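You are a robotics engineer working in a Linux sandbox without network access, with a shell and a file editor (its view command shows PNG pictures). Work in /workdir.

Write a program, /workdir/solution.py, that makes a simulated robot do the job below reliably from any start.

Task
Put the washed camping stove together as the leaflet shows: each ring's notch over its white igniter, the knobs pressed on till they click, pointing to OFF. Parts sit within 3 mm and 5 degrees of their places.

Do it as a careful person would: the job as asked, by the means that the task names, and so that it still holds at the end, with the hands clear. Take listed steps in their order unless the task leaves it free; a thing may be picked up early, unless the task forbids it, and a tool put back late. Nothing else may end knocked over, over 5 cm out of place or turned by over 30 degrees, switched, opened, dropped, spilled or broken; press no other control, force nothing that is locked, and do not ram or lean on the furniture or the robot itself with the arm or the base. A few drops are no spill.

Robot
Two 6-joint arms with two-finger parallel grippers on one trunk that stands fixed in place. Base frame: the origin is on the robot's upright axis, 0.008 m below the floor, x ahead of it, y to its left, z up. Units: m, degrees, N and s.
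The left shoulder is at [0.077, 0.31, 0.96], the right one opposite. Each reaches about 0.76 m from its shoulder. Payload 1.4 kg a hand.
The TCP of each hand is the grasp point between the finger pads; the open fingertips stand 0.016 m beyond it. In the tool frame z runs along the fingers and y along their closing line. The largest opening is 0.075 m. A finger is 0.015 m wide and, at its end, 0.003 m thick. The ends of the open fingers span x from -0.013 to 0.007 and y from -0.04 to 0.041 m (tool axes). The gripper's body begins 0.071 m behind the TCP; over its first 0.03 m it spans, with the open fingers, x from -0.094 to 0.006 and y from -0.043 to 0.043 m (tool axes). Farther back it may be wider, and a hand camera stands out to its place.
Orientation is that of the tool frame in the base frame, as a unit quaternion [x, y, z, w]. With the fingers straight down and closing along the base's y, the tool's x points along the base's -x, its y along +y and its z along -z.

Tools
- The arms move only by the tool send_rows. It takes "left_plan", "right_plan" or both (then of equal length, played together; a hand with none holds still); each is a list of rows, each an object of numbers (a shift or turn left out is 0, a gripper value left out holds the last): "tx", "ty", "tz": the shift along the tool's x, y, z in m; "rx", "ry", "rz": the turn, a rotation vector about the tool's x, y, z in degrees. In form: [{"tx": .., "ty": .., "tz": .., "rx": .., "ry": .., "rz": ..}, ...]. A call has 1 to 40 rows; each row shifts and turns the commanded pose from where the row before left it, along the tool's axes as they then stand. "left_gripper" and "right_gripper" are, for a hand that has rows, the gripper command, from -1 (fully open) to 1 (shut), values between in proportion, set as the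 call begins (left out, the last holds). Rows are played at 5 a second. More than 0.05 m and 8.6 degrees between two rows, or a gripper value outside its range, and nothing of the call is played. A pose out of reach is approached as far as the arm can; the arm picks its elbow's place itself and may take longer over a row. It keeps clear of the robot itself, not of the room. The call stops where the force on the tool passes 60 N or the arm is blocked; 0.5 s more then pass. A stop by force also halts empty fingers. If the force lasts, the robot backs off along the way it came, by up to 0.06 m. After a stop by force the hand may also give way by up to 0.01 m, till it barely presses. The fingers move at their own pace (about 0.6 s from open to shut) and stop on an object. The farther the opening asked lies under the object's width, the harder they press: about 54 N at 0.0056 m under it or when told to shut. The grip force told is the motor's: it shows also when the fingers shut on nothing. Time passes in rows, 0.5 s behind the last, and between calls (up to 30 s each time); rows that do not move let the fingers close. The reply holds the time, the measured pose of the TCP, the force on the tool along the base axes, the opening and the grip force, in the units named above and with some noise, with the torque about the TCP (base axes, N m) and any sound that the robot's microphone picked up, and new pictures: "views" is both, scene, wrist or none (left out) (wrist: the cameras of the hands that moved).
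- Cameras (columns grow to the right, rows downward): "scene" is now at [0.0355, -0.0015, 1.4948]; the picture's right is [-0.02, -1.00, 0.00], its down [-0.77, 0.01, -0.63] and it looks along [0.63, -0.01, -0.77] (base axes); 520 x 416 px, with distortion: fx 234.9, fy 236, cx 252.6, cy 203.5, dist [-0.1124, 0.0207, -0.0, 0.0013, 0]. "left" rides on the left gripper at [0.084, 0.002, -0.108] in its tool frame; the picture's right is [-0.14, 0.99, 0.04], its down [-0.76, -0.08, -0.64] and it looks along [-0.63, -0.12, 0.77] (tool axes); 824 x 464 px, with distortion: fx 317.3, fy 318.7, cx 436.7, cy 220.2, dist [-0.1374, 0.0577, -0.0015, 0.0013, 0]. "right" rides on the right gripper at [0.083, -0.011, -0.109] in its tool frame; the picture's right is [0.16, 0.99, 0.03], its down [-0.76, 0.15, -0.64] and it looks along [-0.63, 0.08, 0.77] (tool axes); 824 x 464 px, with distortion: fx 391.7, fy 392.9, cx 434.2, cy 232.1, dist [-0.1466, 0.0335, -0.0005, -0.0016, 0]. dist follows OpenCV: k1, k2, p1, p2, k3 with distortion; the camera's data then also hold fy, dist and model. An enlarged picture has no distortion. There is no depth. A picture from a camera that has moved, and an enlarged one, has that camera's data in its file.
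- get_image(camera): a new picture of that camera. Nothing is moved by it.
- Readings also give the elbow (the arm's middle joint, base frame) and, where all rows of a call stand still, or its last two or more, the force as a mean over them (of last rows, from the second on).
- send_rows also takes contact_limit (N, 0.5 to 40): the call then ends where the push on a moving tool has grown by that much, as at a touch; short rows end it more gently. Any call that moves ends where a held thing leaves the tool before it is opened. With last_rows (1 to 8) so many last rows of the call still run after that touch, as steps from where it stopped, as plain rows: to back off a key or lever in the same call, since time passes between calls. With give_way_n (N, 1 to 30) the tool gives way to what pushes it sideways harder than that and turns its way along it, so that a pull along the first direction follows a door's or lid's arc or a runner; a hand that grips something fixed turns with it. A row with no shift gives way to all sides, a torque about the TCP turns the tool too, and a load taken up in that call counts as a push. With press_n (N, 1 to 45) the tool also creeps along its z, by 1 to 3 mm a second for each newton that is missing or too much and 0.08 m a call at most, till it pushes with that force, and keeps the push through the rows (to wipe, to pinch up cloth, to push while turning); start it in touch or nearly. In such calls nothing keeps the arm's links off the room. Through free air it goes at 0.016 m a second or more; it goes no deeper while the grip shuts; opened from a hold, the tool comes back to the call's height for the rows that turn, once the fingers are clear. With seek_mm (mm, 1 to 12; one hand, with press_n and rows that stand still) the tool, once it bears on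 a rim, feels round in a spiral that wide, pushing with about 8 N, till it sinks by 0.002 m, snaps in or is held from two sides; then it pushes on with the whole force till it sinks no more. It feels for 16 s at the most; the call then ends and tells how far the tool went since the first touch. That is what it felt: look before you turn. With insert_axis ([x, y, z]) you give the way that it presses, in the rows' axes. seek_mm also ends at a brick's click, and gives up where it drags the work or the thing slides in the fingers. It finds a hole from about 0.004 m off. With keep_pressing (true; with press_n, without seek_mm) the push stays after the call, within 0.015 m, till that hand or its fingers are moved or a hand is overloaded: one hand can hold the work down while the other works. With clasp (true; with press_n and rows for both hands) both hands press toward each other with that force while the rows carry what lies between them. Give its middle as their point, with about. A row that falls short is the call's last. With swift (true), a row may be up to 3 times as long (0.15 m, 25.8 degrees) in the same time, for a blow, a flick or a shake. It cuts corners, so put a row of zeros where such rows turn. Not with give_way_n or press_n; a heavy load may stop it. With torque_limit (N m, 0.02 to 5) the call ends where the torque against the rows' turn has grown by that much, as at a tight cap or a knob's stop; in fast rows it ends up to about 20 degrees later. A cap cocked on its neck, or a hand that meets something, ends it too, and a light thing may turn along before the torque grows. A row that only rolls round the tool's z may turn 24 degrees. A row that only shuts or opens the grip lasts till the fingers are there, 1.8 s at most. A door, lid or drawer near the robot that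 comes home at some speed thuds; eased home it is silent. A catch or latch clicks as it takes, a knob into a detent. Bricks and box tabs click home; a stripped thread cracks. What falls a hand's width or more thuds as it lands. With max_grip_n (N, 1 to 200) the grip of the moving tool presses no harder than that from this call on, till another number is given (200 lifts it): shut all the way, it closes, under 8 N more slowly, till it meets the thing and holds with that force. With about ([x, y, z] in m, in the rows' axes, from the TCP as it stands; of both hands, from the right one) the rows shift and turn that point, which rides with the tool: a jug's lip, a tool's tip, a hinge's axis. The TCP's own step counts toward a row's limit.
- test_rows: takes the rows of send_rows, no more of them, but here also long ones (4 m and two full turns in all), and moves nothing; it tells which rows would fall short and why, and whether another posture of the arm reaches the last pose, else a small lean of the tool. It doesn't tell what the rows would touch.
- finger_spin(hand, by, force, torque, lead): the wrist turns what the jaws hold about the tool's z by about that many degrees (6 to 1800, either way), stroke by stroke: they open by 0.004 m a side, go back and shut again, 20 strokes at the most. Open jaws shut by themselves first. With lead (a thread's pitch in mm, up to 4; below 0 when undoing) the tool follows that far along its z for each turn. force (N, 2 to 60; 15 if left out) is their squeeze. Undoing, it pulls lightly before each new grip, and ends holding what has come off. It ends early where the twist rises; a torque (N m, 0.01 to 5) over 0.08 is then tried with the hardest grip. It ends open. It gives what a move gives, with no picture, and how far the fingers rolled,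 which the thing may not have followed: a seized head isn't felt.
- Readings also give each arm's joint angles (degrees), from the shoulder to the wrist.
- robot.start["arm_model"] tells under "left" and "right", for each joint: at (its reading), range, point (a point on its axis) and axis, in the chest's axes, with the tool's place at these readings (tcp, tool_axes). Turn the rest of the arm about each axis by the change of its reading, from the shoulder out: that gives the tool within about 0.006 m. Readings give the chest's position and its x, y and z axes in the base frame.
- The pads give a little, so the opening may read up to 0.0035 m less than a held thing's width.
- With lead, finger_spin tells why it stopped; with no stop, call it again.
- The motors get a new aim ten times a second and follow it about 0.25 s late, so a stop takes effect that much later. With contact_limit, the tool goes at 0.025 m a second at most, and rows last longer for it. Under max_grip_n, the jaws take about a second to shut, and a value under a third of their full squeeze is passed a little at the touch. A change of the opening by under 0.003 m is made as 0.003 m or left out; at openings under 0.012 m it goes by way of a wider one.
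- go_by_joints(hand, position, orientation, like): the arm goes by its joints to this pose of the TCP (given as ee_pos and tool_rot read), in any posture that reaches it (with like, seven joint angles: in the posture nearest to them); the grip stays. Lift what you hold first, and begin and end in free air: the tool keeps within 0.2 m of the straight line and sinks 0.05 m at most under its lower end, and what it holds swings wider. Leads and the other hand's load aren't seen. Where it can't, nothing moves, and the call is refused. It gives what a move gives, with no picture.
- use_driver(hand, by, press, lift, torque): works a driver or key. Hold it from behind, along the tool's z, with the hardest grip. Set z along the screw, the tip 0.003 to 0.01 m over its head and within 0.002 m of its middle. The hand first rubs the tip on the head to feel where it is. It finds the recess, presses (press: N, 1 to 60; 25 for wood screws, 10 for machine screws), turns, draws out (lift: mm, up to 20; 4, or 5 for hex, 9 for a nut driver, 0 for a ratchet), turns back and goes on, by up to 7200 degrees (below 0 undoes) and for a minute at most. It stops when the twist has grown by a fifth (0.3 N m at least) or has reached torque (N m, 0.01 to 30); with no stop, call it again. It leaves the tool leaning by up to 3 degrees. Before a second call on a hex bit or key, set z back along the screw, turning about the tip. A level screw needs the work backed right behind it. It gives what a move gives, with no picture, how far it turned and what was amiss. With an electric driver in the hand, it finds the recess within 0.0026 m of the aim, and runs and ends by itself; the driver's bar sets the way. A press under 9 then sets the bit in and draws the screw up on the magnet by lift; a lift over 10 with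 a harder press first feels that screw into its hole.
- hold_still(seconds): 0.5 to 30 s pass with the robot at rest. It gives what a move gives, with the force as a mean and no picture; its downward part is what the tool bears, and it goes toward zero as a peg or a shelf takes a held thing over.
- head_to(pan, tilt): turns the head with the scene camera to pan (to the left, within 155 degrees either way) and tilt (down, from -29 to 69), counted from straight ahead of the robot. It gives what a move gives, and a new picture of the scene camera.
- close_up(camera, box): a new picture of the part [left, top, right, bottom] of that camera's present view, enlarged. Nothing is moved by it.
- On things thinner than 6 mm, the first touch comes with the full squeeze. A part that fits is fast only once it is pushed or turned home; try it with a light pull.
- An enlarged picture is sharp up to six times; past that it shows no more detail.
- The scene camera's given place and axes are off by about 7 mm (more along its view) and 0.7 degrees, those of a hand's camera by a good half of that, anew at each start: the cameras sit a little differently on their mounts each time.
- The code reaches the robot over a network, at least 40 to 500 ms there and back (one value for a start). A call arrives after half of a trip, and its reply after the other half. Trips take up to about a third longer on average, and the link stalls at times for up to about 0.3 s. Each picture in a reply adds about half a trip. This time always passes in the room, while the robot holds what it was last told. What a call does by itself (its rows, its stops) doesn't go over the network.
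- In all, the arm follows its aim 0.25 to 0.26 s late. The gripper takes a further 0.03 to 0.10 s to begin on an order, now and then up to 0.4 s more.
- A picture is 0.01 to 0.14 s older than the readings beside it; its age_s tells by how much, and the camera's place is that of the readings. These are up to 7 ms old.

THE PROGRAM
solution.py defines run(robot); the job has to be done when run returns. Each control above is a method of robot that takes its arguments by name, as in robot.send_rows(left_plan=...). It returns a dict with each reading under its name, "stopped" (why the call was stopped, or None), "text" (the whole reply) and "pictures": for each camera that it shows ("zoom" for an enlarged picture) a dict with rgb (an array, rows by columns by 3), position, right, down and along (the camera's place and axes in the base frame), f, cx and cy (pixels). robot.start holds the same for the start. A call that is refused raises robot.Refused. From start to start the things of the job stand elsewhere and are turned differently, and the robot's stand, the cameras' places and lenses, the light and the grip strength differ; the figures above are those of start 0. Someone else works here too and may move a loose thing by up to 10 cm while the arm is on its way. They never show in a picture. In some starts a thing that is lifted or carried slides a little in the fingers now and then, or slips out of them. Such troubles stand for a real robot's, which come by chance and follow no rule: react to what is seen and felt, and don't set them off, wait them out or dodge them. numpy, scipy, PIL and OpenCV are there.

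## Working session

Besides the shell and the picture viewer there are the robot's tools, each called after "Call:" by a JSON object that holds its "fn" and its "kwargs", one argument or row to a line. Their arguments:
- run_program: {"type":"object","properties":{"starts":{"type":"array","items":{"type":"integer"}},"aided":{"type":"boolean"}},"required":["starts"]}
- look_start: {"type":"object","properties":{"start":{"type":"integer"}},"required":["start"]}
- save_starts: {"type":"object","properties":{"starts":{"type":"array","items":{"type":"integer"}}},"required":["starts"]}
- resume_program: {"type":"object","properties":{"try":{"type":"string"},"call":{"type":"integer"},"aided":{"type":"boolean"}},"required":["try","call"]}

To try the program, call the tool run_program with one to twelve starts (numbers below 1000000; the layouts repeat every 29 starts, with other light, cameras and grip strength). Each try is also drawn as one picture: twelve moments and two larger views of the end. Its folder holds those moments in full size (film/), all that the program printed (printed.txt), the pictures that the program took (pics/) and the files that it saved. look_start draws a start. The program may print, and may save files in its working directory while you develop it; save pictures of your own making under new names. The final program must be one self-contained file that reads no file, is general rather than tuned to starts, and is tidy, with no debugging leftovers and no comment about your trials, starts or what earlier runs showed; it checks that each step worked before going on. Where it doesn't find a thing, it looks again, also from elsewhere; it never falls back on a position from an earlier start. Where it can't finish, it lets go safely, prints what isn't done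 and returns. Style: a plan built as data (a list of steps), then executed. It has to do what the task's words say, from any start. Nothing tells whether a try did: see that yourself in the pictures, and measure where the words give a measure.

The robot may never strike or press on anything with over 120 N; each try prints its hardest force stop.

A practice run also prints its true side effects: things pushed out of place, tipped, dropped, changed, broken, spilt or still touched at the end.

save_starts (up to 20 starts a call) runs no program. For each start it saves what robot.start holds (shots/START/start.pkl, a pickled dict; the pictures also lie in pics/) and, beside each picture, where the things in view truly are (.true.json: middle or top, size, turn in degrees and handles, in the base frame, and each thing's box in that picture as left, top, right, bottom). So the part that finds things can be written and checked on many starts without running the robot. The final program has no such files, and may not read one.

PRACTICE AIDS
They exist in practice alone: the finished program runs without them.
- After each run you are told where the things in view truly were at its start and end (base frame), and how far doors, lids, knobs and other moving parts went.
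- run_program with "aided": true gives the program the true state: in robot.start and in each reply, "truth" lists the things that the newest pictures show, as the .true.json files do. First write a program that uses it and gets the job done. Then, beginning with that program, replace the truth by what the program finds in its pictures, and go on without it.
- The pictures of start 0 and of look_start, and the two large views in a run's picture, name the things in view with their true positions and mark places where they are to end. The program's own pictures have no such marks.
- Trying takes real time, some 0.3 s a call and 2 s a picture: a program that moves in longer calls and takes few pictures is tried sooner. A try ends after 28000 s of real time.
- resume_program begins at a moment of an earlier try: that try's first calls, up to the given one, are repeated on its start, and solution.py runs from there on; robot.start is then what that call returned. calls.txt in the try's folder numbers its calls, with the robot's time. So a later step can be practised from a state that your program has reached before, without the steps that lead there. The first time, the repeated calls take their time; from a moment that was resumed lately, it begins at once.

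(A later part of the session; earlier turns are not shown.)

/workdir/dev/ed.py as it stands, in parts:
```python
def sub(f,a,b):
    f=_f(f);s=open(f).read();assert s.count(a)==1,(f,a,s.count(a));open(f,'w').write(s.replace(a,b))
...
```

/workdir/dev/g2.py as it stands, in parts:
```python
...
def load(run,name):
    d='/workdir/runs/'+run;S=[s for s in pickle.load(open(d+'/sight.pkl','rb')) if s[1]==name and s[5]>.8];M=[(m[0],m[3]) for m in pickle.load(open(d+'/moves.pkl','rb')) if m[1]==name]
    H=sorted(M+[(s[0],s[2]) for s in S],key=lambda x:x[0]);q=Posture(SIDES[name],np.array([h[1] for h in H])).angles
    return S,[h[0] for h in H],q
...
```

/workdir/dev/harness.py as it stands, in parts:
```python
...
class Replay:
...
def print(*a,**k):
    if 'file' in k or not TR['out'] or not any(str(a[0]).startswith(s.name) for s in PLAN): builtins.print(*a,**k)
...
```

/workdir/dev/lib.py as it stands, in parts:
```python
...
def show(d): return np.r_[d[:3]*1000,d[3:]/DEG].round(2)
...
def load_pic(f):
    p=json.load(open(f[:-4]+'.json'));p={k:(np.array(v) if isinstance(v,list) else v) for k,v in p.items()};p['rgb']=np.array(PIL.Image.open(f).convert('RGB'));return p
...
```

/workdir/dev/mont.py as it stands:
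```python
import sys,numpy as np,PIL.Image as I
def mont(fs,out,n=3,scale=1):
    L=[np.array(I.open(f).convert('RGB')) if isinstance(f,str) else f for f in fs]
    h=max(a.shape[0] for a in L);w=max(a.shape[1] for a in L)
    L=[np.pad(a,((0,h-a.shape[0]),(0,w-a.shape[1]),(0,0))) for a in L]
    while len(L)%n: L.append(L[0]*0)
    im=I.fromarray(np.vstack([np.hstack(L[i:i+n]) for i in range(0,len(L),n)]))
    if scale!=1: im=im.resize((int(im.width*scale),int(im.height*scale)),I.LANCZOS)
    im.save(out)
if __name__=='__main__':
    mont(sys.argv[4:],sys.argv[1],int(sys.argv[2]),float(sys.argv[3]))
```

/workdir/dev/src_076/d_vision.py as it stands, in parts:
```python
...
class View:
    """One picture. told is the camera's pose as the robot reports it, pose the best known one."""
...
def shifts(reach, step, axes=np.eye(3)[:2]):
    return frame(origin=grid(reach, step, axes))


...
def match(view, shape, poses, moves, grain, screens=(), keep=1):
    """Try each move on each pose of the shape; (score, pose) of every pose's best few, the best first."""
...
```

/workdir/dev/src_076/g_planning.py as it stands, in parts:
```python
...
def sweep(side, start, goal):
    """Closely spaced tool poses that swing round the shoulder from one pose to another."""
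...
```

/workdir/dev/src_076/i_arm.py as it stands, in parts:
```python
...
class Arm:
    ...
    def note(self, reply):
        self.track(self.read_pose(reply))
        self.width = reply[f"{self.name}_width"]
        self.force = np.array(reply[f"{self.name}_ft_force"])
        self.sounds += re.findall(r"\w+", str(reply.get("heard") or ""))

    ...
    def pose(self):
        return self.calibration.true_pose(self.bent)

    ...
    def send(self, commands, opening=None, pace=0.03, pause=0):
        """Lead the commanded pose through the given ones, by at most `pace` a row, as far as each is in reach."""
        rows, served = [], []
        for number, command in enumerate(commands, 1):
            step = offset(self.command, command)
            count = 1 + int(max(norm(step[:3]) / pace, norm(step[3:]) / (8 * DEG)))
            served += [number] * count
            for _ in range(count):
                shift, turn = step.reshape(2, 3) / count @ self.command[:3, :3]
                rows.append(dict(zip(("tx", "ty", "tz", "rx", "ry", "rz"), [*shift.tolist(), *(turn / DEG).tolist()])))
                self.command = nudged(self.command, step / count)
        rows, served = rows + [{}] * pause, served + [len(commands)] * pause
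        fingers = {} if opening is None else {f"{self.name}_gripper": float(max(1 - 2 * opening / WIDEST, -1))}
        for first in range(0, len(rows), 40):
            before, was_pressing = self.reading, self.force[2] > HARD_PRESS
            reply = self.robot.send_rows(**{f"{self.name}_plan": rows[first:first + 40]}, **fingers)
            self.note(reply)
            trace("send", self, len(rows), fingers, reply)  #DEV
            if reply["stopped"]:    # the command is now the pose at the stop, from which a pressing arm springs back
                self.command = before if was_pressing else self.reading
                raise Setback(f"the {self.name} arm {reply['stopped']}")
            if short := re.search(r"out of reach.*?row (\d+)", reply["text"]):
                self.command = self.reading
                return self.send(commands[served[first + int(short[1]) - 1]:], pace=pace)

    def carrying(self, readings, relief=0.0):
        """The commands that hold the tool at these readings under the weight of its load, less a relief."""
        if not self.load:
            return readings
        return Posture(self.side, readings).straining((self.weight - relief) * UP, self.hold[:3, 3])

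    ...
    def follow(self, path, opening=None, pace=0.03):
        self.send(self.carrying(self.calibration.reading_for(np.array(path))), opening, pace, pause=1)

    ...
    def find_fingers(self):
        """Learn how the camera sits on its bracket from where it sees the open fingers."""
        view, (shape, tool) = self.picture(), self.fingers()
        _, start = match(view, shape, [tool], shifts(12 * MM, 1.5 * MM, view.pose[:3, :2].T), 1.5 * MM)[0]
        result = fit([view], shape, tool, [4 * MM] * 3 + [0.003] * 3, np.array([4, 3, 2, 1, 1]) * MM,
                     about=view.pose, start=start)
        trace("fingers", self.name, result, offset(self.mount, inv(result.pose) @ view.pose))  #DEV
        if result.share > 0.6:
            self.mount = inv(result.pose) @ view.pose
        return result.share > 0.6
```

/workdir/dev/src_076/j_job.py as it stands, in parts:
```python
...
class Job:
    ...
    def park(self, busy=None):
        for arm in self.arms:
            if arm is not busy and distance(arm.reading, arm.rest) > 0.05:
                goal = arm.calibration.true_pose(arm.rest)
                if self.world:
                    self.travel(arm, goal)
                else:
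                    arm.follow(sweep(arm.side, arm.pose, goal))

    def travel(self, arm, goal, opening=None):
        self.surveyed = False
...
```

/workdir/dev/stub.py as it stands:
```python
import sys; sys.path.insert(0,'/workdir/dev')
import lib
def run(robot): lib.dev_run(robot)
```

Call:
{"fn": "resume_program", "kwargs": {
  "try": "078_start424",
  "call": 560
}}

```text
start 424: the program ran to its end; ended at 718 s after 15 calls; force stops 0; side effects: none; picture: runs/080_start424/film.png
truly, at the start (base frame, m): medium burner ring middle [0.534, -0.309, 0.76], turned -155.0 degrees; medium burner cap middle [0.342, 0.188, 0.753], turned -84.0 degrees; pan support middle [0.415, 0.482, 0.77], turned 23.0 degrees; small burner ring middle [0.347, 0.06, 0.76], turned 51.0 degrees; small burner cap middle [0.386, -0.035, 0.753], turned 128.0 degrees; pan support middle [0.685, 0.44, 0.77], turned -104.0 degrees; large burner ring middle [0.394, -0.116, 0.76], turned -172.0 degrees; large burner cap middle [0.423, -0.261, 0.753], turned 113.0 degrees; pan support middle [0.657, -0.308, 0.77], turned 24.0 degrees; stove knob middle [0.365, 0.293, 0.76], turned 153.0 degrees; stove knob middle [0.502, -0.423, 0.76], turned -51.0 degrees; stove knob middle [0.352, -0.171, 0.76], turned -168.0 degrees; camping stove middle [0.563, 0.081, 0.785], turned -87.0 degrees
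truly, at the end (base frame, m): medium burner cap middle [0.577, 0.239, 0.827], turned -141.0 degrees; pan support middle [0.577, 0.239, 0.823], turned 3.0 degrees; small burner cap middle [0.587, 0.082, 0.827], turned 101.0 degrees; pan support middle [0.587, 0.083, 0.823], turned -87.0 degrees; large burner cap middle [0.596, -0.073, 0.827], turned -169.0 degrees; pan support middle [0.596, -0.075, 0.823], turned 3.0 degrees; stove knob middle [0.365, 0.293, 0.76], turned 153.0 degrees; stove knob middle [0.502, -0.423, 0.76], turned -51.0 degrees; stove knob middle [0.352, -0.171, 0.76], turned -168.0 degrees
['stopped', 'text', 'time_s', 'left_ee_pos', 'left_tool_rot', 'left_ft_force', 'left_mean force', 'left_ft_torque', 'left_width', 'left_grip_force', 'left_joint angles', 'left_elbow', 'right_ee_pos', 'right_tool_rot', 'right_ft_force', 'right_mean force', 'right_ft_torque', 'right_width', 'right_grip_force', 'right_joint angles', 'right_elbow', "left joints allow a turn about the tool's z of", 'chest position', 'chest axes', 'head pan, tilt', 'pictures', 'arm_model']
start 695.6 [-12.  -8.  18.] [-0.   6.5  0. ] [-72.0, -6.9, 0.0, 105.5, 65.9, 83.9, -1.0] None
joints 696.5 [0.  0.  2.5] [0.2 0.2 0.1] [-73.9, -6.6, 0.0, 109.5, 59.6, 77.7, -1.1] None
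0.5346, 1.0197]
right_tool_rot: [0.572, 0.814, -0.062, 0.083]
right_ft_force: [0.5, 0.2, 1.1]
right_ft_torque: [0.0, 0.04, -0.01]
right_width: 0.0197
right_grip_force: 0.2
right_joint angles: [-70.0, -5.6, 0.0, 100.0, 73.8, 90.3, 0.2]
right_elbow: [0.0581, -0.294, 1.223]
chest position: [-0.0, 0.0001, 0.96]
chest axes: [[1.0, 0.0, 0.0], [0.0, 1.0, 0.0], [0.0, 0.0, 1.0]]
head pan, tilt: [5.0, 56.0]
still 697.7 [-0.1 -0.1  2.5] [0.3 0.3 0. ] [-73.9, -6.6, 0.0, 109.5, 59.6, 77.7, -1.1] None
tx 699.3 [-1.1  0.  -2.2] [-0.   0.2  0.1] [-74.1, -6.5, 0.0, 110.5, 58.7, 77.6, -1.2] None
tx 701.0 [ 0.   1.1 -0.7] [-0.4  0.3  0.4] [-74.0, -5.9, 0.0, 109.5, 59.3, 77.6, -0.9] None
ty 702.6 [ 0.7 -0.2  0.3] [-0.1 -0.2  0.1] [-74.1, -6.4, 0.0, 109.9, 59.2, 77.2, -1.1] None
ty 704.3 [ 0.1 -0.3  3.1] [0.7 0.  0.1] [-73.8, -7.1, 0.0, 109.9, 59.2, 77.8, -0.9] None
tz 705.9 [ 0.1 -0.8 -1.8] [-0.2  0.3  0.2] [-73.8, -6.3, 0.0, 110.2, 59.1, 77.7, -0.9] None
tz 707.6 [-0.2  0.1  2.9] [ 0.1 -0.1 -0.1] [-74.1, -6.6, 0.0, 109.4, 59.6, 77.3, -1.4] None
joints 708.4 [-0.1  0.   1.5] [ 0.1 -0.1 -0.1] [-74.1, -6.6, 0.0, 109.7, 59.4, 77.3, -1.4] None
tx 710.1 [-0.2 -0.7 -0.8] [ 0.1 -0.1 -0.1] [-74.1, -6.8, 0.0, 110.6, 58.7, 77.3, -1.4] None
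tx 711.7 [0.  0.1 0. ] [-0.4 -0.  -0.1] [-74.1, -6.1, 0.0, 109.7, 59.4, 77.3, -1.3] None
ty 713.3 [-0.4 -0.2 -1. ] [-0.3 -0.  -0.2] [-74.2, -6.2, 0.0, 109.9, 59.3, 77.2, -1.4] None
ty 715.0 [0.1 0.8 3. ] [0.6 0.2 0.2] [-73.9, -6.7, 0.0, 109.6, 59.3, 77.8, -0.9] None
tz 716.6 [ 1.  -0.7 -3.5] [-0.4  0.4  0.2] [-73.7, -6.2, 0.0, 110.5, 58.6, 77.8, -0.7] None
tz 718.3 [-0.5 -0.6  2.1] [ 0.1 -0.1 -0.1] [-74.2, -6.7, 0.0, 109.7, 59.4, 77.3, -1.4] None
```

```bash
cd /workdir; sed -n 130,185p src/d_vision.py; grep -n "def grid" -A6 src/*.py; cat dev/ed.py
```

```text
    doubt: np.ndarray = field(default_factory=lambda: np.eye(6))


def fit(views, shape, guess, spread, reaches, screens=(), about=None, start=None):
    """Lay a shape's edges on those of pictures taken from one place.

    spread is how far the guess may be off along and round the axes of the frame `about`
    (by default upright at the guess); reaches are the search widths of the rounds, in metres.
    """
    about = frame(origin=guess[:3, 3]) if about is None else about
    prior = np.diag(np.asarray(spread, float) ** -2)
    step = np.zeros(6) if start is None else offset(np.eye(4), inv(about) @ start @ inv(guess) @ about)
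    result = Fit(guess)

    def moved(by):
        return about @ nudged(np.eye(4), by) @ inv(about) @ guess

    for reach in reaches:
        pose = moved(step)
        points, runs = visible_edges(shape, pose, views[0].eye, screens)
        seen, facts = [], []
        for view in views:
            pixels, normals, lengths = drawn(view, pose, points, runs)
            used = view.holds(pixels, 5)
            if used.sum() < 4:
                continue
            pixel = view.pixel_size(apply(pose, points[used]))
            width = max(2, round(reach / np.median(pixel)))
            found, steepness = nearest_steps(view, shape, pixels[used], normals[used], lengths[used], width)
            seen.append((view, points[used], found, normals[used]))
            facts.append(np.c_[np.minimum(lengths[used] / 3, 1), steepness > 1.7,
                               np.hypot(0.25, 0.1 * MM / pixel), np.full(len(found), width)])
        if not seen:
            return Fit(guess)
        weight, sharp, noise, width = np.vstack(facts).T

        def misses(by):
            place = moved(by)
            return np.concatenate([dot(view.project(apply(place, where)) - found, normals)
                                   for view, where, found, normals in seen], -1)

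        for narrowing in (2, 4, 6, 8):
            miss = misses(step)
            slope = (misses(step + np.eye(6) * 1e-6) - miss) * 1e6
            trust = weight * sharp / noise ** 2 / (1 + (miss / np.maximum(2 * noise, width / narrowing)) ** 2) ** 2
            doubt = inv(slope * trust @ slope.T / 4 + prior)
            step = step - doubt @ (slope * trust @ miss / 4 + prior @ step)
        good = sharp * (abs(misses(step)) < 3 * noise)
        result = Fit(moved(step), good @ weight / weight.sum(), int(good @ weight), 0.0, doubt)
    agreement = np.concatenate([view.evidence(shape, 0.75, found[None], normals)[0] for view, _, found, normals in seen])
    result.quality = (good * np.maximum(agreement, 0)) @ weight / weight.sum()
    return result


class TopView:
    """Pictures laid out on a level plane, as seen from above."""
src/d_vision.py:77:def grid(reach, step, axes):
src/d_vision.py-78-    ticks = np.arange(-round(reach / step), round(reach / step) + 1) * step
src/d_vision.py-79-    return np.array(list(itertools.product(ticks, repeat=len(axes)))) @ axes
src/d_vision.py-80-
src/d_vision.py-81-
src/d_vision.py-82-def shifts(reach, step, axes=np.eye(3)[:2]):
src/d_vision.py-83-    return frame(origin=grid(reach, step, axes))
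def sub(f,a,b):
    f=_f(f);s=open(f).read();assert s.count(a)==1,(f,a,s.count(a));open(f,'w').write(s.replace(a,b))
def block(f,start,end,new):
    f=_f(f);s=open(f).read();i=s.index(start);j=s.index(end,i) if end else len(s);open(f,'w').write(s[:i]+new+s[j:])
def _f(f):
    import glob;return glob.glob(f'/workdir/src/{f}_*.py')[0] if len(f)==1 else f
```

```bash
cd /workdir/dev; python - <<'E'
from ed import *
sub('i','''        _, start = match(view, shape, [tool], shifts(12 * MM, 1.5 * MM, view.pose[:3, :2].T), 1.5 * MM)[0]
        result = fit([view], shape, tool, [4 * MM] * 3 + [0.003] * 3, np.array([4, 3, 2, 1, 1]) * MM,
                     about=view.pose, start=start)
''','''        axes = view.pose[:3, :3].T
        matches = match(view, shape, shifts(24 * MM, 4 * MM, axes[2:]) @ tool, shifts(15 * MM, 1.5 * MM, axes[:2]), 1.5 * MM)
        result = max((fit([view], shape, tool, [4 * MM, 4 * MM, 8 * MM] + [0.003] * 3, np.array([4, 3, 2, 1, 1]) * MM,
                          about=view.pose, start=start) for _, start in matches[:4]), key=lambda result: result.quality)
''')
sub('i','''        self.width = reply[f"{self.name}_width"]
''','''        self.width, self.joints = reply[f"{self.name}_width"], reply[f"{self.name}_joint angles"]
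''')
sub('i','''                self.command = self.reading
                return self.send(commands[served[first + int(short[1]) - 1]:], pace=pace)
''','''                self.command = self.carrying(self.reading)
                return self.send(commands[served[first + int(short[1]) - 1]:], pace=pace)

    def anchor(self):
        """Set the command outright, in free air: rows only add to it, and a call that ends early leaves it in doubt."""
        position, orientation = self.command[:3, 3].tolist(), Rotation.from_matrix(self.command[:3, :3]).as_quat().tolist()
        with contextlib.suppress(self.robot.Refused):
            self.note(self.robot.go_by_joints(hand=self.name, position=position, orientation=orientation, like=self.joints))
''')
sub('j','''                    arm.follow(sweep(arm.side, arm.pose, goal))
''','''                    arm.follow(sweep(arm.side, arm.pose, goal))
                arm.anchor()
''')
E
cat lib.py | head -120; cp stub.py ../solution.py; rm -f resume.txt
```

```text
import os;os.environ.setdefault("OPENBLAS_NUM_THREADS","1")
import glob,pickle,time,sys,os
sys.path.insert(0,'/workdir/dev')
for _f in sorted(glob.glob(os.environ.get('SRC','/workdir/src')+'/[a-z]_*.py')): exec(compile(open(_f).read(),_f,'exec'))
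from mont import mont
np.set_printoptions(precision=2,suppress=True,linewidth=170)
def show(d): return np.r_[d[:3]*1000,d[3:]/DEG].round(2)
def overlay(view,items,k=1,screens=(),im=None):
    if im is None: im=cv2.resize(view.rgb,None,fx=k,fy=k,interpolation=cv2.INTER_CUBIC).copy()
    for shape,pose,*col in items:
        p,r=visible_edges(shape,pose,view.eye,[s for s in screens if s[0] is not shape])
        a=view.project(apply(pose,p-r*.3));b=view.project(apply(pose,p+r*.3))
        for u,v in zip(a,b):
            if abs(np.r_[u,v]).max()<3000: cv2.line(im,tuple(((u+.5)*k*16-8).astype(int)),tuple(((v+.5)*k*16-8).astype(int)),col[0] if col else (0,255,0),1,cv2.LINE_AA,4)
    return im
def true_stove(things):
    t=[t for t in things if 'stove'==t['name'].split()[-1]]
    if not t: return None,None
    t=t[0];s=max(t['size'][:2])/.48;z=t['centre'][2]-t['size'][2]/2
    return upright([*t['centre'][:2],z],t['yaw']*DEG)@frame(origin=np.array([0,-.011,.0582])*s),s
import json,PIL.Image
def load_pic(f):
    p=json.load(open(f[:-4]+'.json'));p={k:(np.array(v) if isinstance(v,list) else v) for k,v in p.items()};p['rgb']=np.array(PIL.Image.open(f).convert('RGB'));return p
def true_parts(things):
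    return [Part(t['name'].split()[-1],t['name'].split()[0] if 'burner' in t['name'] else '',upright([*t['centre'][:2],t['foot_top_z'][0]],t['yaw']*DEG)) for t in things if t['name'].split()[-1] in KINDS]
exec(compile(open('/workdir/dev/harness.py').read(),'/workdir/dev/harness.py','exec'))
```

```bash
cd /workdir; grep -n "anchor" src/*.py | cut -c1-160; ls runs/078_start421/pics | head -30; ls shots | wc -l; sed -n 1,200p dev/harness.py | grep -n "go_by\|send_rows\|class \|def " 
```

```text
src/i_arm.py:80:    def anchor(self):
src/j_job.py:34:                arm.anchor()
000_left.json
000_left.png
000_right.json
000_right.png
000_scene.json
000_scene.png
004_scene.json
004_scene.png
005_scene.json
005_scene.png
006_zoom.json
006_zoom.png
007_zoom.json
007_zoom.png
008_zoom.json
008_zoom.png
009_zoom.json
009_zoom.png
010_zoom.json
010_zoom.png
013_left.json
013_left.png
016_left.json
016_left.png
018_left.json
018_left.png
021_left.json
021_left.png
023_left.json
023_left.png
63
4:def fmt(v):
11:def say(*a): print(TR['n'],*map(fmt,a),file=TR['out'],flush=True)
12:def vs_truth(w,part,pose):
19:def snap(tag,view,items,screens):
21:def bare(k):
25:def keep_state(tag=''):
28:def resumed_job(robot,at=None):
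31:    def mk(C,d,**k): o=C.__new__(C);o.__dict__.update(d,**k);return o
33:def trace(tag,*a):
54:def heed(o):
58:class Rec:
59:    def __init__(s,r): s.r=r;s.start=r.start;s.Refused=r.Refused;s.log=[('start',{},r.start)];heed(r.start)
60:    def __getattr__(s,n):
61:        def g(**k):
65:def pic_files(d,log):
70:class Replay:
71:    class Refused(Exception): pass
72:    def __init__(s,d,stop=10**9):
75:    def __getattr__(s,n):
76:        def g(**k):
87:                if n=='send_rows' and L[i][0]!=n: i-=1
88:                while n!='send_rows' and L[i][0]=='send_rows': i+=1
95:def _keep(s,r):
102:def dev_run(robot,main=None):
108:def looks(pattern,want=lambda l:True):
118:def state(run,n=None):
122:def print(*a,**k):
124:def crop_look(l,pose=None,w=170,h=110):
129:def head_look(run,n,job):
```

```bash
cd /workdir/dev; cat > t_fing.py <<'E'
from lib import *
import lib
lib.trace=lambda *a:None
def test(d,name,k=0):
    fs=sorted(glob.glob(f'{d}/pics/*_{name}.png'))[1:]
    if len(fs)<=k: return
    view=View(load_pic(fs[k]))
    p0=load_pic(f'{d}/pics/000_{name}.png')
    j=json.load(open(fs[k][:-4]+'.json'))
    return view,j
v,j=test('/workdir/runs/078_start421','left'); print(j)
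E
python t_fing.py; ls /workdir/runs/078_start421
```

```text
{'position': [0.4058, 0.4602, 1.03], 'right': [0.809, 0.5816, 0.0849], 'down': [0.2491, -0.4703, 0.8466], 'along': [0.5323, -0.6638, -0.5253], 'f': 319.0, 'cx': 413.6, 'cy': 242.3, 'fy': 319.6, 'dist': [-0.1355, 0.0408, -0.0003, -0.0004, 0], 'model': 'radial', 'age_s': 0.032}
calls.txt
film
film.png
log.pkl
looks.pkl
moves.pkl
pics
printed.txt
solution.py
states.pkl
trace.txt
```

```bash
cd /workdir/dev; cat > t_fing.py <<'E'
from lib import *
import lib
out=[]
lib.trace=lambda tag,*a:out.append(a)
class R:
    def __init__(s,start): s.start=start
    def get_image(s,camera): return s.start
res=[]
starts={}
for f in sorted(glob.glob('/workdir/shots/*/start.pkl')): starts[f.split('/')[-2]]=pickle.load(open(f,'rb'))
r=Replay('/workdir/runs/078_start421'); starts['421']=r.start
for k,st in starts.items():
    for name in SIDES:
        t=time.time(); a=Arm(R(st),name); ok=a.find_fingers()
        res.append((out[-1][1].share,k,name,show(out[-1][2])[:3],time.time()-t))
res.sort(key=lambda r:r[0])
for r in res[:12]: print(r)
print([r for r in res if r[1]=='421']); print(np.mean([r[0] for r in res]),len(res))
E
python t_fing.py 2>&1 | tail -20; SRC=/workdir/dev/src_076 python t_fing.py 2>&1 | tail -15
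```

```text
(np.float64(0.7239175452707444), '292', 'right', array([-1.43,  0.83, -4.32]), 0.16969728469848633)
(np.float64(0.805215059519382), '307', 'right', array([2.23, 2.73, 4.24]), 0.18316006660461426)
(np.float64(0.8258976664606028), '3', 'left', array([ 2.28, -2.64, -2.12]), 0.2122664451599121)
(np.float64(0.827682587415321), '306', 'right', array([ 0.54, -0.75,  4.28]), 0.25937938690185547)
(np.float64(0.8536948669490431), '293', 'left', array([ 1.19,  0.63, -0.79]), 0.17856669425964355)
(np.float64(0.8558299953532652), '300', 'right', array([ 1.43,  0.01, -0.27]), 0.2781863212585449)
(np.float64(0.8604884079733156), '7', 'right', array([-0.46, -0.4 , -1.16]), 0.21161389350891113)
(np.float64(0.860534100078448), '30', 'left', array([-4.91, -1.46, -0.23]), 0.23790240287780762)
(np.float64(0.868455231282698), '145', 'left', array([0.96, 1.5 , 3.37]), 0.23085498809814453)
(np.float64(0.8752947331505531), '61', 'left', array([ 1.47, -0.42,  4.91]), 0.1787705421447754)
(np.float64(0.8778882856648721), '48', 'right', array([-4.05,  3.87,  6.8 ]), 0.1925811767578125)
(np.float64(0.8844410920572713), '2', 'left', array([-1.34, -2.76, -1.95]), 0.20301294326782227)
[(np.float64(0.941783955891717), '421', 'left', array([-12.09,  -2.9 ,  10.2 ]), 0.18814802169799805), (np.float64(0.9604581963002224), '421', 'right', array([ 1.68, -2.15, -1.43]), 0.18790626525878906)]
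0.9348006636672418 128
(np.float64(0.4844512722638862), '421', 'left', array([-1.82,  4.55, -7.15]), 0.05329322814941406)
(np.float64(0.7239083760514116), '292', 'right', array([-1.45,  0.83, -4.28]), 0.05100107192993164)
(np.float64(0.805215818290617), '307', 'right', array([2.24, 2.72, 4.21]), 0.055914878845214844)
(np.float64(0.8258983493869699), '3', 'left', array([ 2.28, -2.64, -2.11]), 0.07385849952697754)
(np.float64(0.8276830866896846), '306', 'right', array([ 0.55, -0.74,  4.27]), 0.05122804641723633)
(np.float64(0.8536947369091509), '293', 'left', array([ 1.19,  0.63, -0.79]), 0.05300712585449219)
(np.float64(0.855830049597261), '300', 'right', array([ 1.43,  0.01, -0.26]), 0.057572126388549805)
(np.float64(0.8604885293453951), '7', 'right', array([-0.46, -0.4 , -1.16]), 0.04929089546203613)
(np.float64(0.8605351572001952), '30', 'left', array([-4.9 , -1.46, -0.22]), 0.06109166145324707)
(np.float64(0.868454557450984), '145', 'left', array([0.96, 1.5 , 3.36]), 0.05590677261352539)
(np.float64(0.8752959831291046), '61', 'left', array([ 1.47, -0.42,  4.9 ]), 0.054097890853881836)
(np.float64(0.8769443967887565), '48', 'right', array([-4.04,  3.87,  6.77]), 0.0543208122253418)
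[(np.float64(0.4844512722638862), '421', 'left', array([-1.82,  4.55, -7.15]), 0.05329322814941406), (np.float64(0.9597391679715681), '421', 'right', array([ 1.68, -2.15, -1.42]), 0.054574012756347656)]
0.9313353614360869 128
```

Call:
{"fn": "run_program", "kwargs": {
  "starts": [421,424],
  "aided": true
}}

```text
start 421: the program ran to its end; ended at 876 s after 766 calls; force stops 0; side effects: none; picture: runs/081_start421/film.png
truly, at the start (base frame, m): medium burner ring middle [0.355, -0.284, 0.743], turned 77.0 degrees; medium burner cap middle [0.395, 0.226, 0.736], turned -172.0 degrees; pan support middle [0.463, 0.536, 0.753], turned 117.0 degrees; small burner ring middle [0.421, -0.394, 0.743], turned 123.0 degrees; small burner cap middle [0.339, -0.073, 0.736], turned -86.0 degrees; pan support middle [0.674, 0.5, 0.753], turned -21.0 degrees; large burner ring middle [0.417, 0.296, 0.743], turned -96.0 degrees; large burner cap middle [0.377, 0.044, 0.736], turned -114.0 degrees; pan support middle [0.611, -0.231, 0.753], turned 174.0 degrees; stove knob middle [0.405, 0.146, 0.743], turned -26.0 degrees; stove knob middle [0.326, -0.156, 0.743], turned -132.0 degrees; stove knob middle [0.355, -0.019, 0.743], turned -75.0 degrees; camping stove middle [0.581, 0.112, 0.769], turned -95.0 degrees
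truly, at the end (base frame, m): medium burner ring middle [0.62, 0.267, 0.798], turned -95.0 degrees; medium burner cap middle [0.62, 0.267, 0.811], turned 137.0 degrees; pan support middle [0.619, 0.268, 0.807], turned 84.0 degrees; small burner ring middle [0.604, 0.11, 0.798], turned -96.0 degrees; small burner cap middle [0.604, 0.111, 0.811], turned -16.0 degrees; pan support middle [0.604, 0.11, 0.807], turned -6.0 degrees; large burner ring middle [0.59, -0.049, 0.798], turned -96.0 degrees; large burner cap middle [0.59, -0.048, 0.811], turned -121.0 degrees; pan support middle [0.59, -0.049, 0.807], turned 175.0 degrees; stove knob middle [0.497, 0.279, 0.805], turned -96.0 degrees; stove knob middle [0.467, -0.037, 0.805], turned -95.0 degrees; stove knob middle [0.482, 0.121, 0.805], turned -96.0 degrees
The stove is put together.
cpu 69

start 424: the program ran to its end; ended at 905 s after 770 calls; force stops 0; side effects: none; picture: runs/081_start424/film.png
truly, at the start (base frame, m): medium burner ring middle [0.534, -0.309, 0.76], turned -155.0 degrees; medium burner cap middle [0.342, 0.188, 0.753], turned -84.0 degrees; pan support middle [0.415, 0.482, 0.77], turned 23.0 degrees; small burner ring middle [0.347, 0.06, 0.76], turned 51.0 degrees; small burner cap middle [0.386, -0.035, 0.753], turned 128.0 degrees; pan support middle [0.685, 0.44, 0.77], turned -104.0 degrees; large burner ring middle [0.394, -0.116, 0.76], turned -172.0 degrees; large burner cap middle [0.423, -0.261, 0.753], turned 113.0 degrees; pan support middle [0.657, -0.308, 0.77], turned 24.0 degrees; stove knob middle [0.365, 0.293, 0.76], turned 153.0 degrees; stove knob middle [0.502, -0.423, 0.76], turned -51.0 degrees; stove knob middle [0.352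, -0.171, 0.76], turned -168.0 degrees; camping stove middle [0.563, 0.081, 0.785], turned -87.0 degrees
truly, at the end (base frame, m): medium burner ring middle [0.577, 0.239, 0.815], turned -86.0 degrees; medium burner cap middle [0.576, 0.24, 0.827], turned 9.0 degrees; pan support middle [0.578, 0.239, 0.823], turned 4.0 degrees; small burner ring middle [0.587, 0.083, 0.815], turned -86.0 degrees; small burner cap middle [0.587, 0.083, 0.827], turned 101.0 degrees; pan support middle [0.585, 0.083, 0.823], turned -87.0 degrees; large burner ring middle [0.596, -0.075, 0.815], turned -87.0 degrees; large burner cap middle [0.596, -0.074, 0.827], turned -169.0 degrees; pan support middle [0.595, -0.074, 0.823], turned 4.0 degrees; stove knob middle [0.456, 0.232, 0.821], turned -86.0 degrees; stove knob middle [0.475, -0.081, 0.821], turned -86.0 degrees; stove knob middle [0.465, 0.075, 0.821], turned -86.0 degrees
The stove is put together.
cpu 67
```

```bash
cd /workdir; for s in 421 424; do grep -c go_by runs/081_start$s/calls.txt; grep -E "SETBACK" runs/081_start$s/trace.txt; done; grep -nE "^[0-9]+   \. [LR] [0-9]+ lag \((-?[0-9]{3}|-?[0-9.]+ -?[0-9]{3})" runs/081_start424/trace.txt | awk '$4<=40' | cut -c1-150; n=$(grep -n "leg support 1 left" runs/081_start424/trace.txt | tail -1 | cut -d: -f1); sed -n "$n,+60p" runs/081_start424/trace.txt | grep -E "\. L|leg|foot|seated" | cut -c1-130
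```

```text
19
58 SETBACK the medium ring is not where it was
18
282 SETBACK the medium cap is not where it was
895:561   . L 36 lag (-77.4 -364.9 -40.7 -0.2 -5.2 19.0) F [ 3.  2. -3.] w 0.0078   
896:562   . L 28 lag (-73.2 -363.7 -41.3 0.3 -6.2 18.8) F [ 0.  0. -4.] w 0.0078   
897:563   . L 28 lag (-71.1 -362.0 -46.5 0.2 -6.2 18.9) F [ 1. -0. -4.] w 0.0078   
898:564   . L 27 lag (-49.0 -354.6 -88.0 0.2 -6.8 18.8) F [ 0.  0. -5.] w 0.0078   
899:565   . L 26 lag (-23.8 -326.1 -136.8 0.4 -7.5 17.8) F [ 1.  0. -4.] w 0.0078   
900:566   . L 22 lag (-29.0 -304.2 -149.9 -0.3 -6.3 16.2) F [ 1.  1. -4.] w 0.0078   
901:567   . L 21 lag (-33.0 -257.9 -147.9 0.2 -7.9 14.6) F [ 0. -0. -3.] w 0.0078   
902:568   . L 19 lag (-27.1 -170.8 -168.9 -1.6 -6.6 9.5) F [ 1.  0. -4.] w 0.0078   
542 leg support 1 left lean 45 w 7.6 open 20 lev 31 sw 0 head -0 from [0.68 0.44] to [0.58 0.08] last True
543   . L 27 lag (1.5 -0.7 -2.0 -0.4 0.2 -0.5) F [-2. -1. -1.] w 0.0197 {'left_gripper': 0.47769502614595616}  
546   . L 5 lag (0.0 0.0 -7.3 -0.8 0.3 -0.0) F [-1.  1.  0.] w 0.0197   
548   . L 2 lag (2.5 -0.1 -1.4 -0.4 -0.0 -0.1) F [-2. -0.  0.] w 0.0197   
549   . L 1 lag (1.3 -0.2 -3.0 -0.0 0.1 0.1) F [-6. -2. -0.] w 0.0197   
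550   . L 1 lag (0.8 -2.4 -4.4 0.0 0.1 -0.0) F [ 3.  1. -1.] w 0.0197   
551   . L 1 lag (1.3 -1.5 0.6 0.2 -0.1 0.1) F [2. 0. 0.] w 0.0197   
552   . L 1 lag (2.1 -1.5 3.4 0.2 -0.4 0.1) F [ 5.  3. -1.] w 0.0197   
553   . L 2 lag (0.5 -1.7 -4.7 0.0 0.2 -0.0) F [-4. -2.  0.] w 0.0197   
554   . L 2 lag (-1.1 -1.1 -5.8 -0.1 0.4 0.0) F [-1. -1.  1.] w 0.0197   
555   . L 1 lag (0.0 -2.0 -4.5 0.1 0.3 -0.0) F [4. 1. 0.] w 0.0197   
556   . L 1 lag (-0.3 -1.0 -3.5 0.1 0.4 -0.0) F [2. 0. 2.] w 0.0078 {'left_gripper': 1.0}  
557   . L 6 lag (21.0 4.0 36.7 1.1 -6.0 -0.7) F [ 0.  0. -5.] w 0.0078   
558   . L 4 lag (23.2 3.4 39.7 1.2 -6.6 -0.8) F [-1. -1. -4.] w 0.0078   
559   . L 2 lag (23.7 3.5 40.6 1.4 -7.1 -0.7) F [-0.  0. -3.] w 0.0078   
561   . L 36 lag (-77.4 -364.9 -40.7 -0.2 -5.2 19.0) F [ 3.  2. -3.] w 0.0078   
562   . L 28 lag (-73.2 -363.7 -41.3 0.3 -6.2 18.8) F [ 0.  0. -4.] w 0.0078   
563   . L 28 lag (-71.1 -362.0 -46.5 0.2 -6.2 18.9) F [ 1. -0. -4.] w 0.0078   
564   . L 27 lag (-49.0 -354.6 -88.0 0.2 -6.8 18.8) F [ 0.  0. -5.] w 0.0078   
565   . L 26 lag (-23.8 -326.1 -136.8 0.4 -7.5 17.8) F [ 1.  0. -4.] w 0.0078   
566   . L 22 lag (-29.0 -304.2 -149.9 -0.3 -6.3 16.2) F [ 1.  1. -4.] w 0.0078   
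567   . L 21 lag (-33.0 -257.9 -147.9 0.2 -7.9 14.6) F [ 0. -0. -3.] w 0.0078   
568   . L 19 lag (-27.1 -170.8 -168.9 -1.6 -6.6 9.5) F [ 1.  0. -4.] w 0.0078   
569   . L 15 lag (24.0 -7.9 23.9 -2.3 -6.3 0.8) F [ 1. -2. -3.] w 0.0078   
571   . L 2 lag (24.6 -10.2 24.5 -2.3 -6.4 0.4) F [ 1. -1. -4.] w 0.0078   
572   . L 2 lag (24.2 -7.9 22.4 -2.0 -6.0 0.2) F [-1.  0. -4.] w 0.0078   
573   . L 2 lag (24.3 -8.9 22.3 -2.1 -5.8 -0.1) F [ 1. -1. -4.] w 0.0078   
574   . L 2 lag (24.2 -8.3 21.3 -1.8 -5.8 0.1) F [ 0. -1. -4.] w 0.0078   
575   . L 2 lag (25.5 -8.7 21.2 -1.8 -6.0 0.4) F [ 0.  0. -3.] w 0.0078   
576   . L 1 lag (26.7 -9.0 24.5 -2.1 -6.4 0.5) F [-1.  1. -4.] w 0.0078   
577   . L 1 lag (27.0 -9.5 27.7 -2.3 -6.7 0.4) F [-0. -0. -4.] w 0.0078   
578   . L 1 lag (25.9 -10.4 28.7 -2.4 -6.8 0.3) F [-0.  0. -4.] w 0.0078   
580   . L 1 lag (25.0 -9.2 29.1 -2.6 -6.7 0.2) F [ 1. -2. -4.] w 0.0078   
581   . L 1 lag (24.7 -9.2 29.4 -2.6 -6.6 0.2) F [-1.  0. -4.] w 0.0078   
582   . L 1 lag (25.9 -9.0 29.1 -2.6 -6.6 0.2) F [ 1. -0. -4.] w 0.0078   
583   . L 1 lag (26.0 -8.6 25.5 -2.5 -6.4 0.1) F [ 0. -0. -3.] w 0.0078   
584   . L 1 lag (25.3 -8.4 23.6 -2.4 -6.2 0.1) F [-0. -0. -4.] w 0.0078   
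585   . L 1 lag (25.5 -9.1 23.0 -2.3 -6.2 0.2) F [-0. -0. -2.] w 0.0078   
586   . L 1 lag (25.6 -9.2 22.0 -2.3 -6.1 0.2) F [ 0. -1. -4.] w 0.0078   
587   . L 1 lag (25.5 -9.8 20.9 -2.3 -6.1 0.2) F [-1.  1. -3.] w 0.0078   
```

```bash
cd /workdir/dev; cat > t_anchor.py <<'E'
from lib import *
for d in sorted(glob.glob('/workdir/runs/081_*')):
    L=pickle.load(open(d+'/log.pkl','rb'))
    last=None
    for n,k,r in L:
        if n=='go_by_joints':
            h=k['hand']
            print(h, ((np.array(last[h+'_ee_pos'])-k['position'])*1000).round(1), ((np.array(r[h+'_ee_pos'])-k['position'])*1000).round(1), abs(np.array(r[h+'_joint angles'])-k['like']).max().round(1))
        if isinstance(r,dict) and 'left_ee_pos' in r: last=r
E
python t_anchor.py
```

```text
left [1.  1.  1.1] [ 0.3  0.4 -0.4] 0.4
right [ 0.2 -0.8 -0.7] [ 0.2 -0.7 -0.7] 0.1
left [ 1.8  2.2 -0.2] [ 0.9  2.  -0.4] 0.2
right [ 1.6 -0.2 -0.3] [ 1.  -0.4 -0.5] 0.2
right [ 1.1  0.3 -1.3] [-0.4  0.8 -1.4] 0.2
right [ 2.5  0.1 -4.1] [ 1.3  0.3 -2.4] 0.6
left [ 1.   2.3 -2.1] [ 0.1  0.5 -0.9] 0.4
left [ 1.1  1.4 -1.7] [ 1.2  1.1 -1.7] 0.1
right [ 1.7  0.1 -2.1] [ 1.5  0.1 -2.1] 0.1
left [ 2.   1.2 -2.1] [ 0.2  0.  -1.8] 0.4
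left [ 1.5  0.7 -0.3] [ 1.   0.7 -0.5] 0.2
right [ 0.7 -2.7 -0.5] [-0.3 -1.7 -0.6] 0.3
left [ 1.6 -0.6 -0.7] [ 0.8 -1.  -0.5] 0.2
left [ 4.2  2.8 -0.2] [ 1.4  1.4 -0.1] 0.5
right [-0.  -0.4 -1.8] [ 0.1 -0.6 -1.6] 0.0
left [3.1 2.  0.4] [0.7 1.8 0.3] 0.4
right [ 2.  -2.2 -0.2] [-0.1 -1.2 -0.4] 0.4
left [ 2.4 -0.4 -1.4] [ 0.4  0.1 -1. ] 0.5
left [ 2.8  0.5 -1.7] [ 0.7  0.1 -1.6] 0.4
left [-0.8 -0.7 -1.2] [-0.7 -0.6 -1.2] 0.0
right [1.3 1.5 0.3] [1.3 1.  0.2] 0.1
left [ 1.2  1.6 -0.6] [ 0.7  0.7 -0.5] 0.2
right [ 1.1 -2.  -1.9] [ 1.4 -1.2 -0.6] 0.3
left [1.5 2.  0.4] [1.1 1.3 0.3] 0.2
right [ 3.  -1.4  0.1] [ 1.2 -0.6  0.1] 0.3
right [ 0.6 -1.1 -2.3] [ 0.4 -1.1 -1.5] 0.2
left [-0.4  0.9 -0.8] [ 0.2  0.9 -1.2] 0.2
left [ 0.8 -1.5 -0. ] [-0.4 -1.  -0.6] 0.3
left [ 2.  2. -0.] [ 1.2  1.1 -0.1] 0.2
right [ 1.2 -3.2 -0.9] [ 0.9 -2.2 -0.4] 0.2
left [ 0.1  1.6 -2.5] [ 0.3  0.9 -2.7] 0.2
left [-0.6  3.2 -0.8] [ 0.2  1.9 -0.5] 0.2
right [ 0.6 -2.4 -1. ] [ 0.5 -2.2 -1. ] 0.1
left [-6.7 -0.5  4.6] [-1.8  0.1  1. ] 1.1
left [-0.7  0.7 -2.5] [-0.7  0.7 -2.5] 0.0
left [ 0.7  0.7 -1.3] [ 0.6  0.5 -0.8] 0.1
right [ 1.6 -0.4  0.5] [ 1.6 -0.4  0.5] 0.0
```

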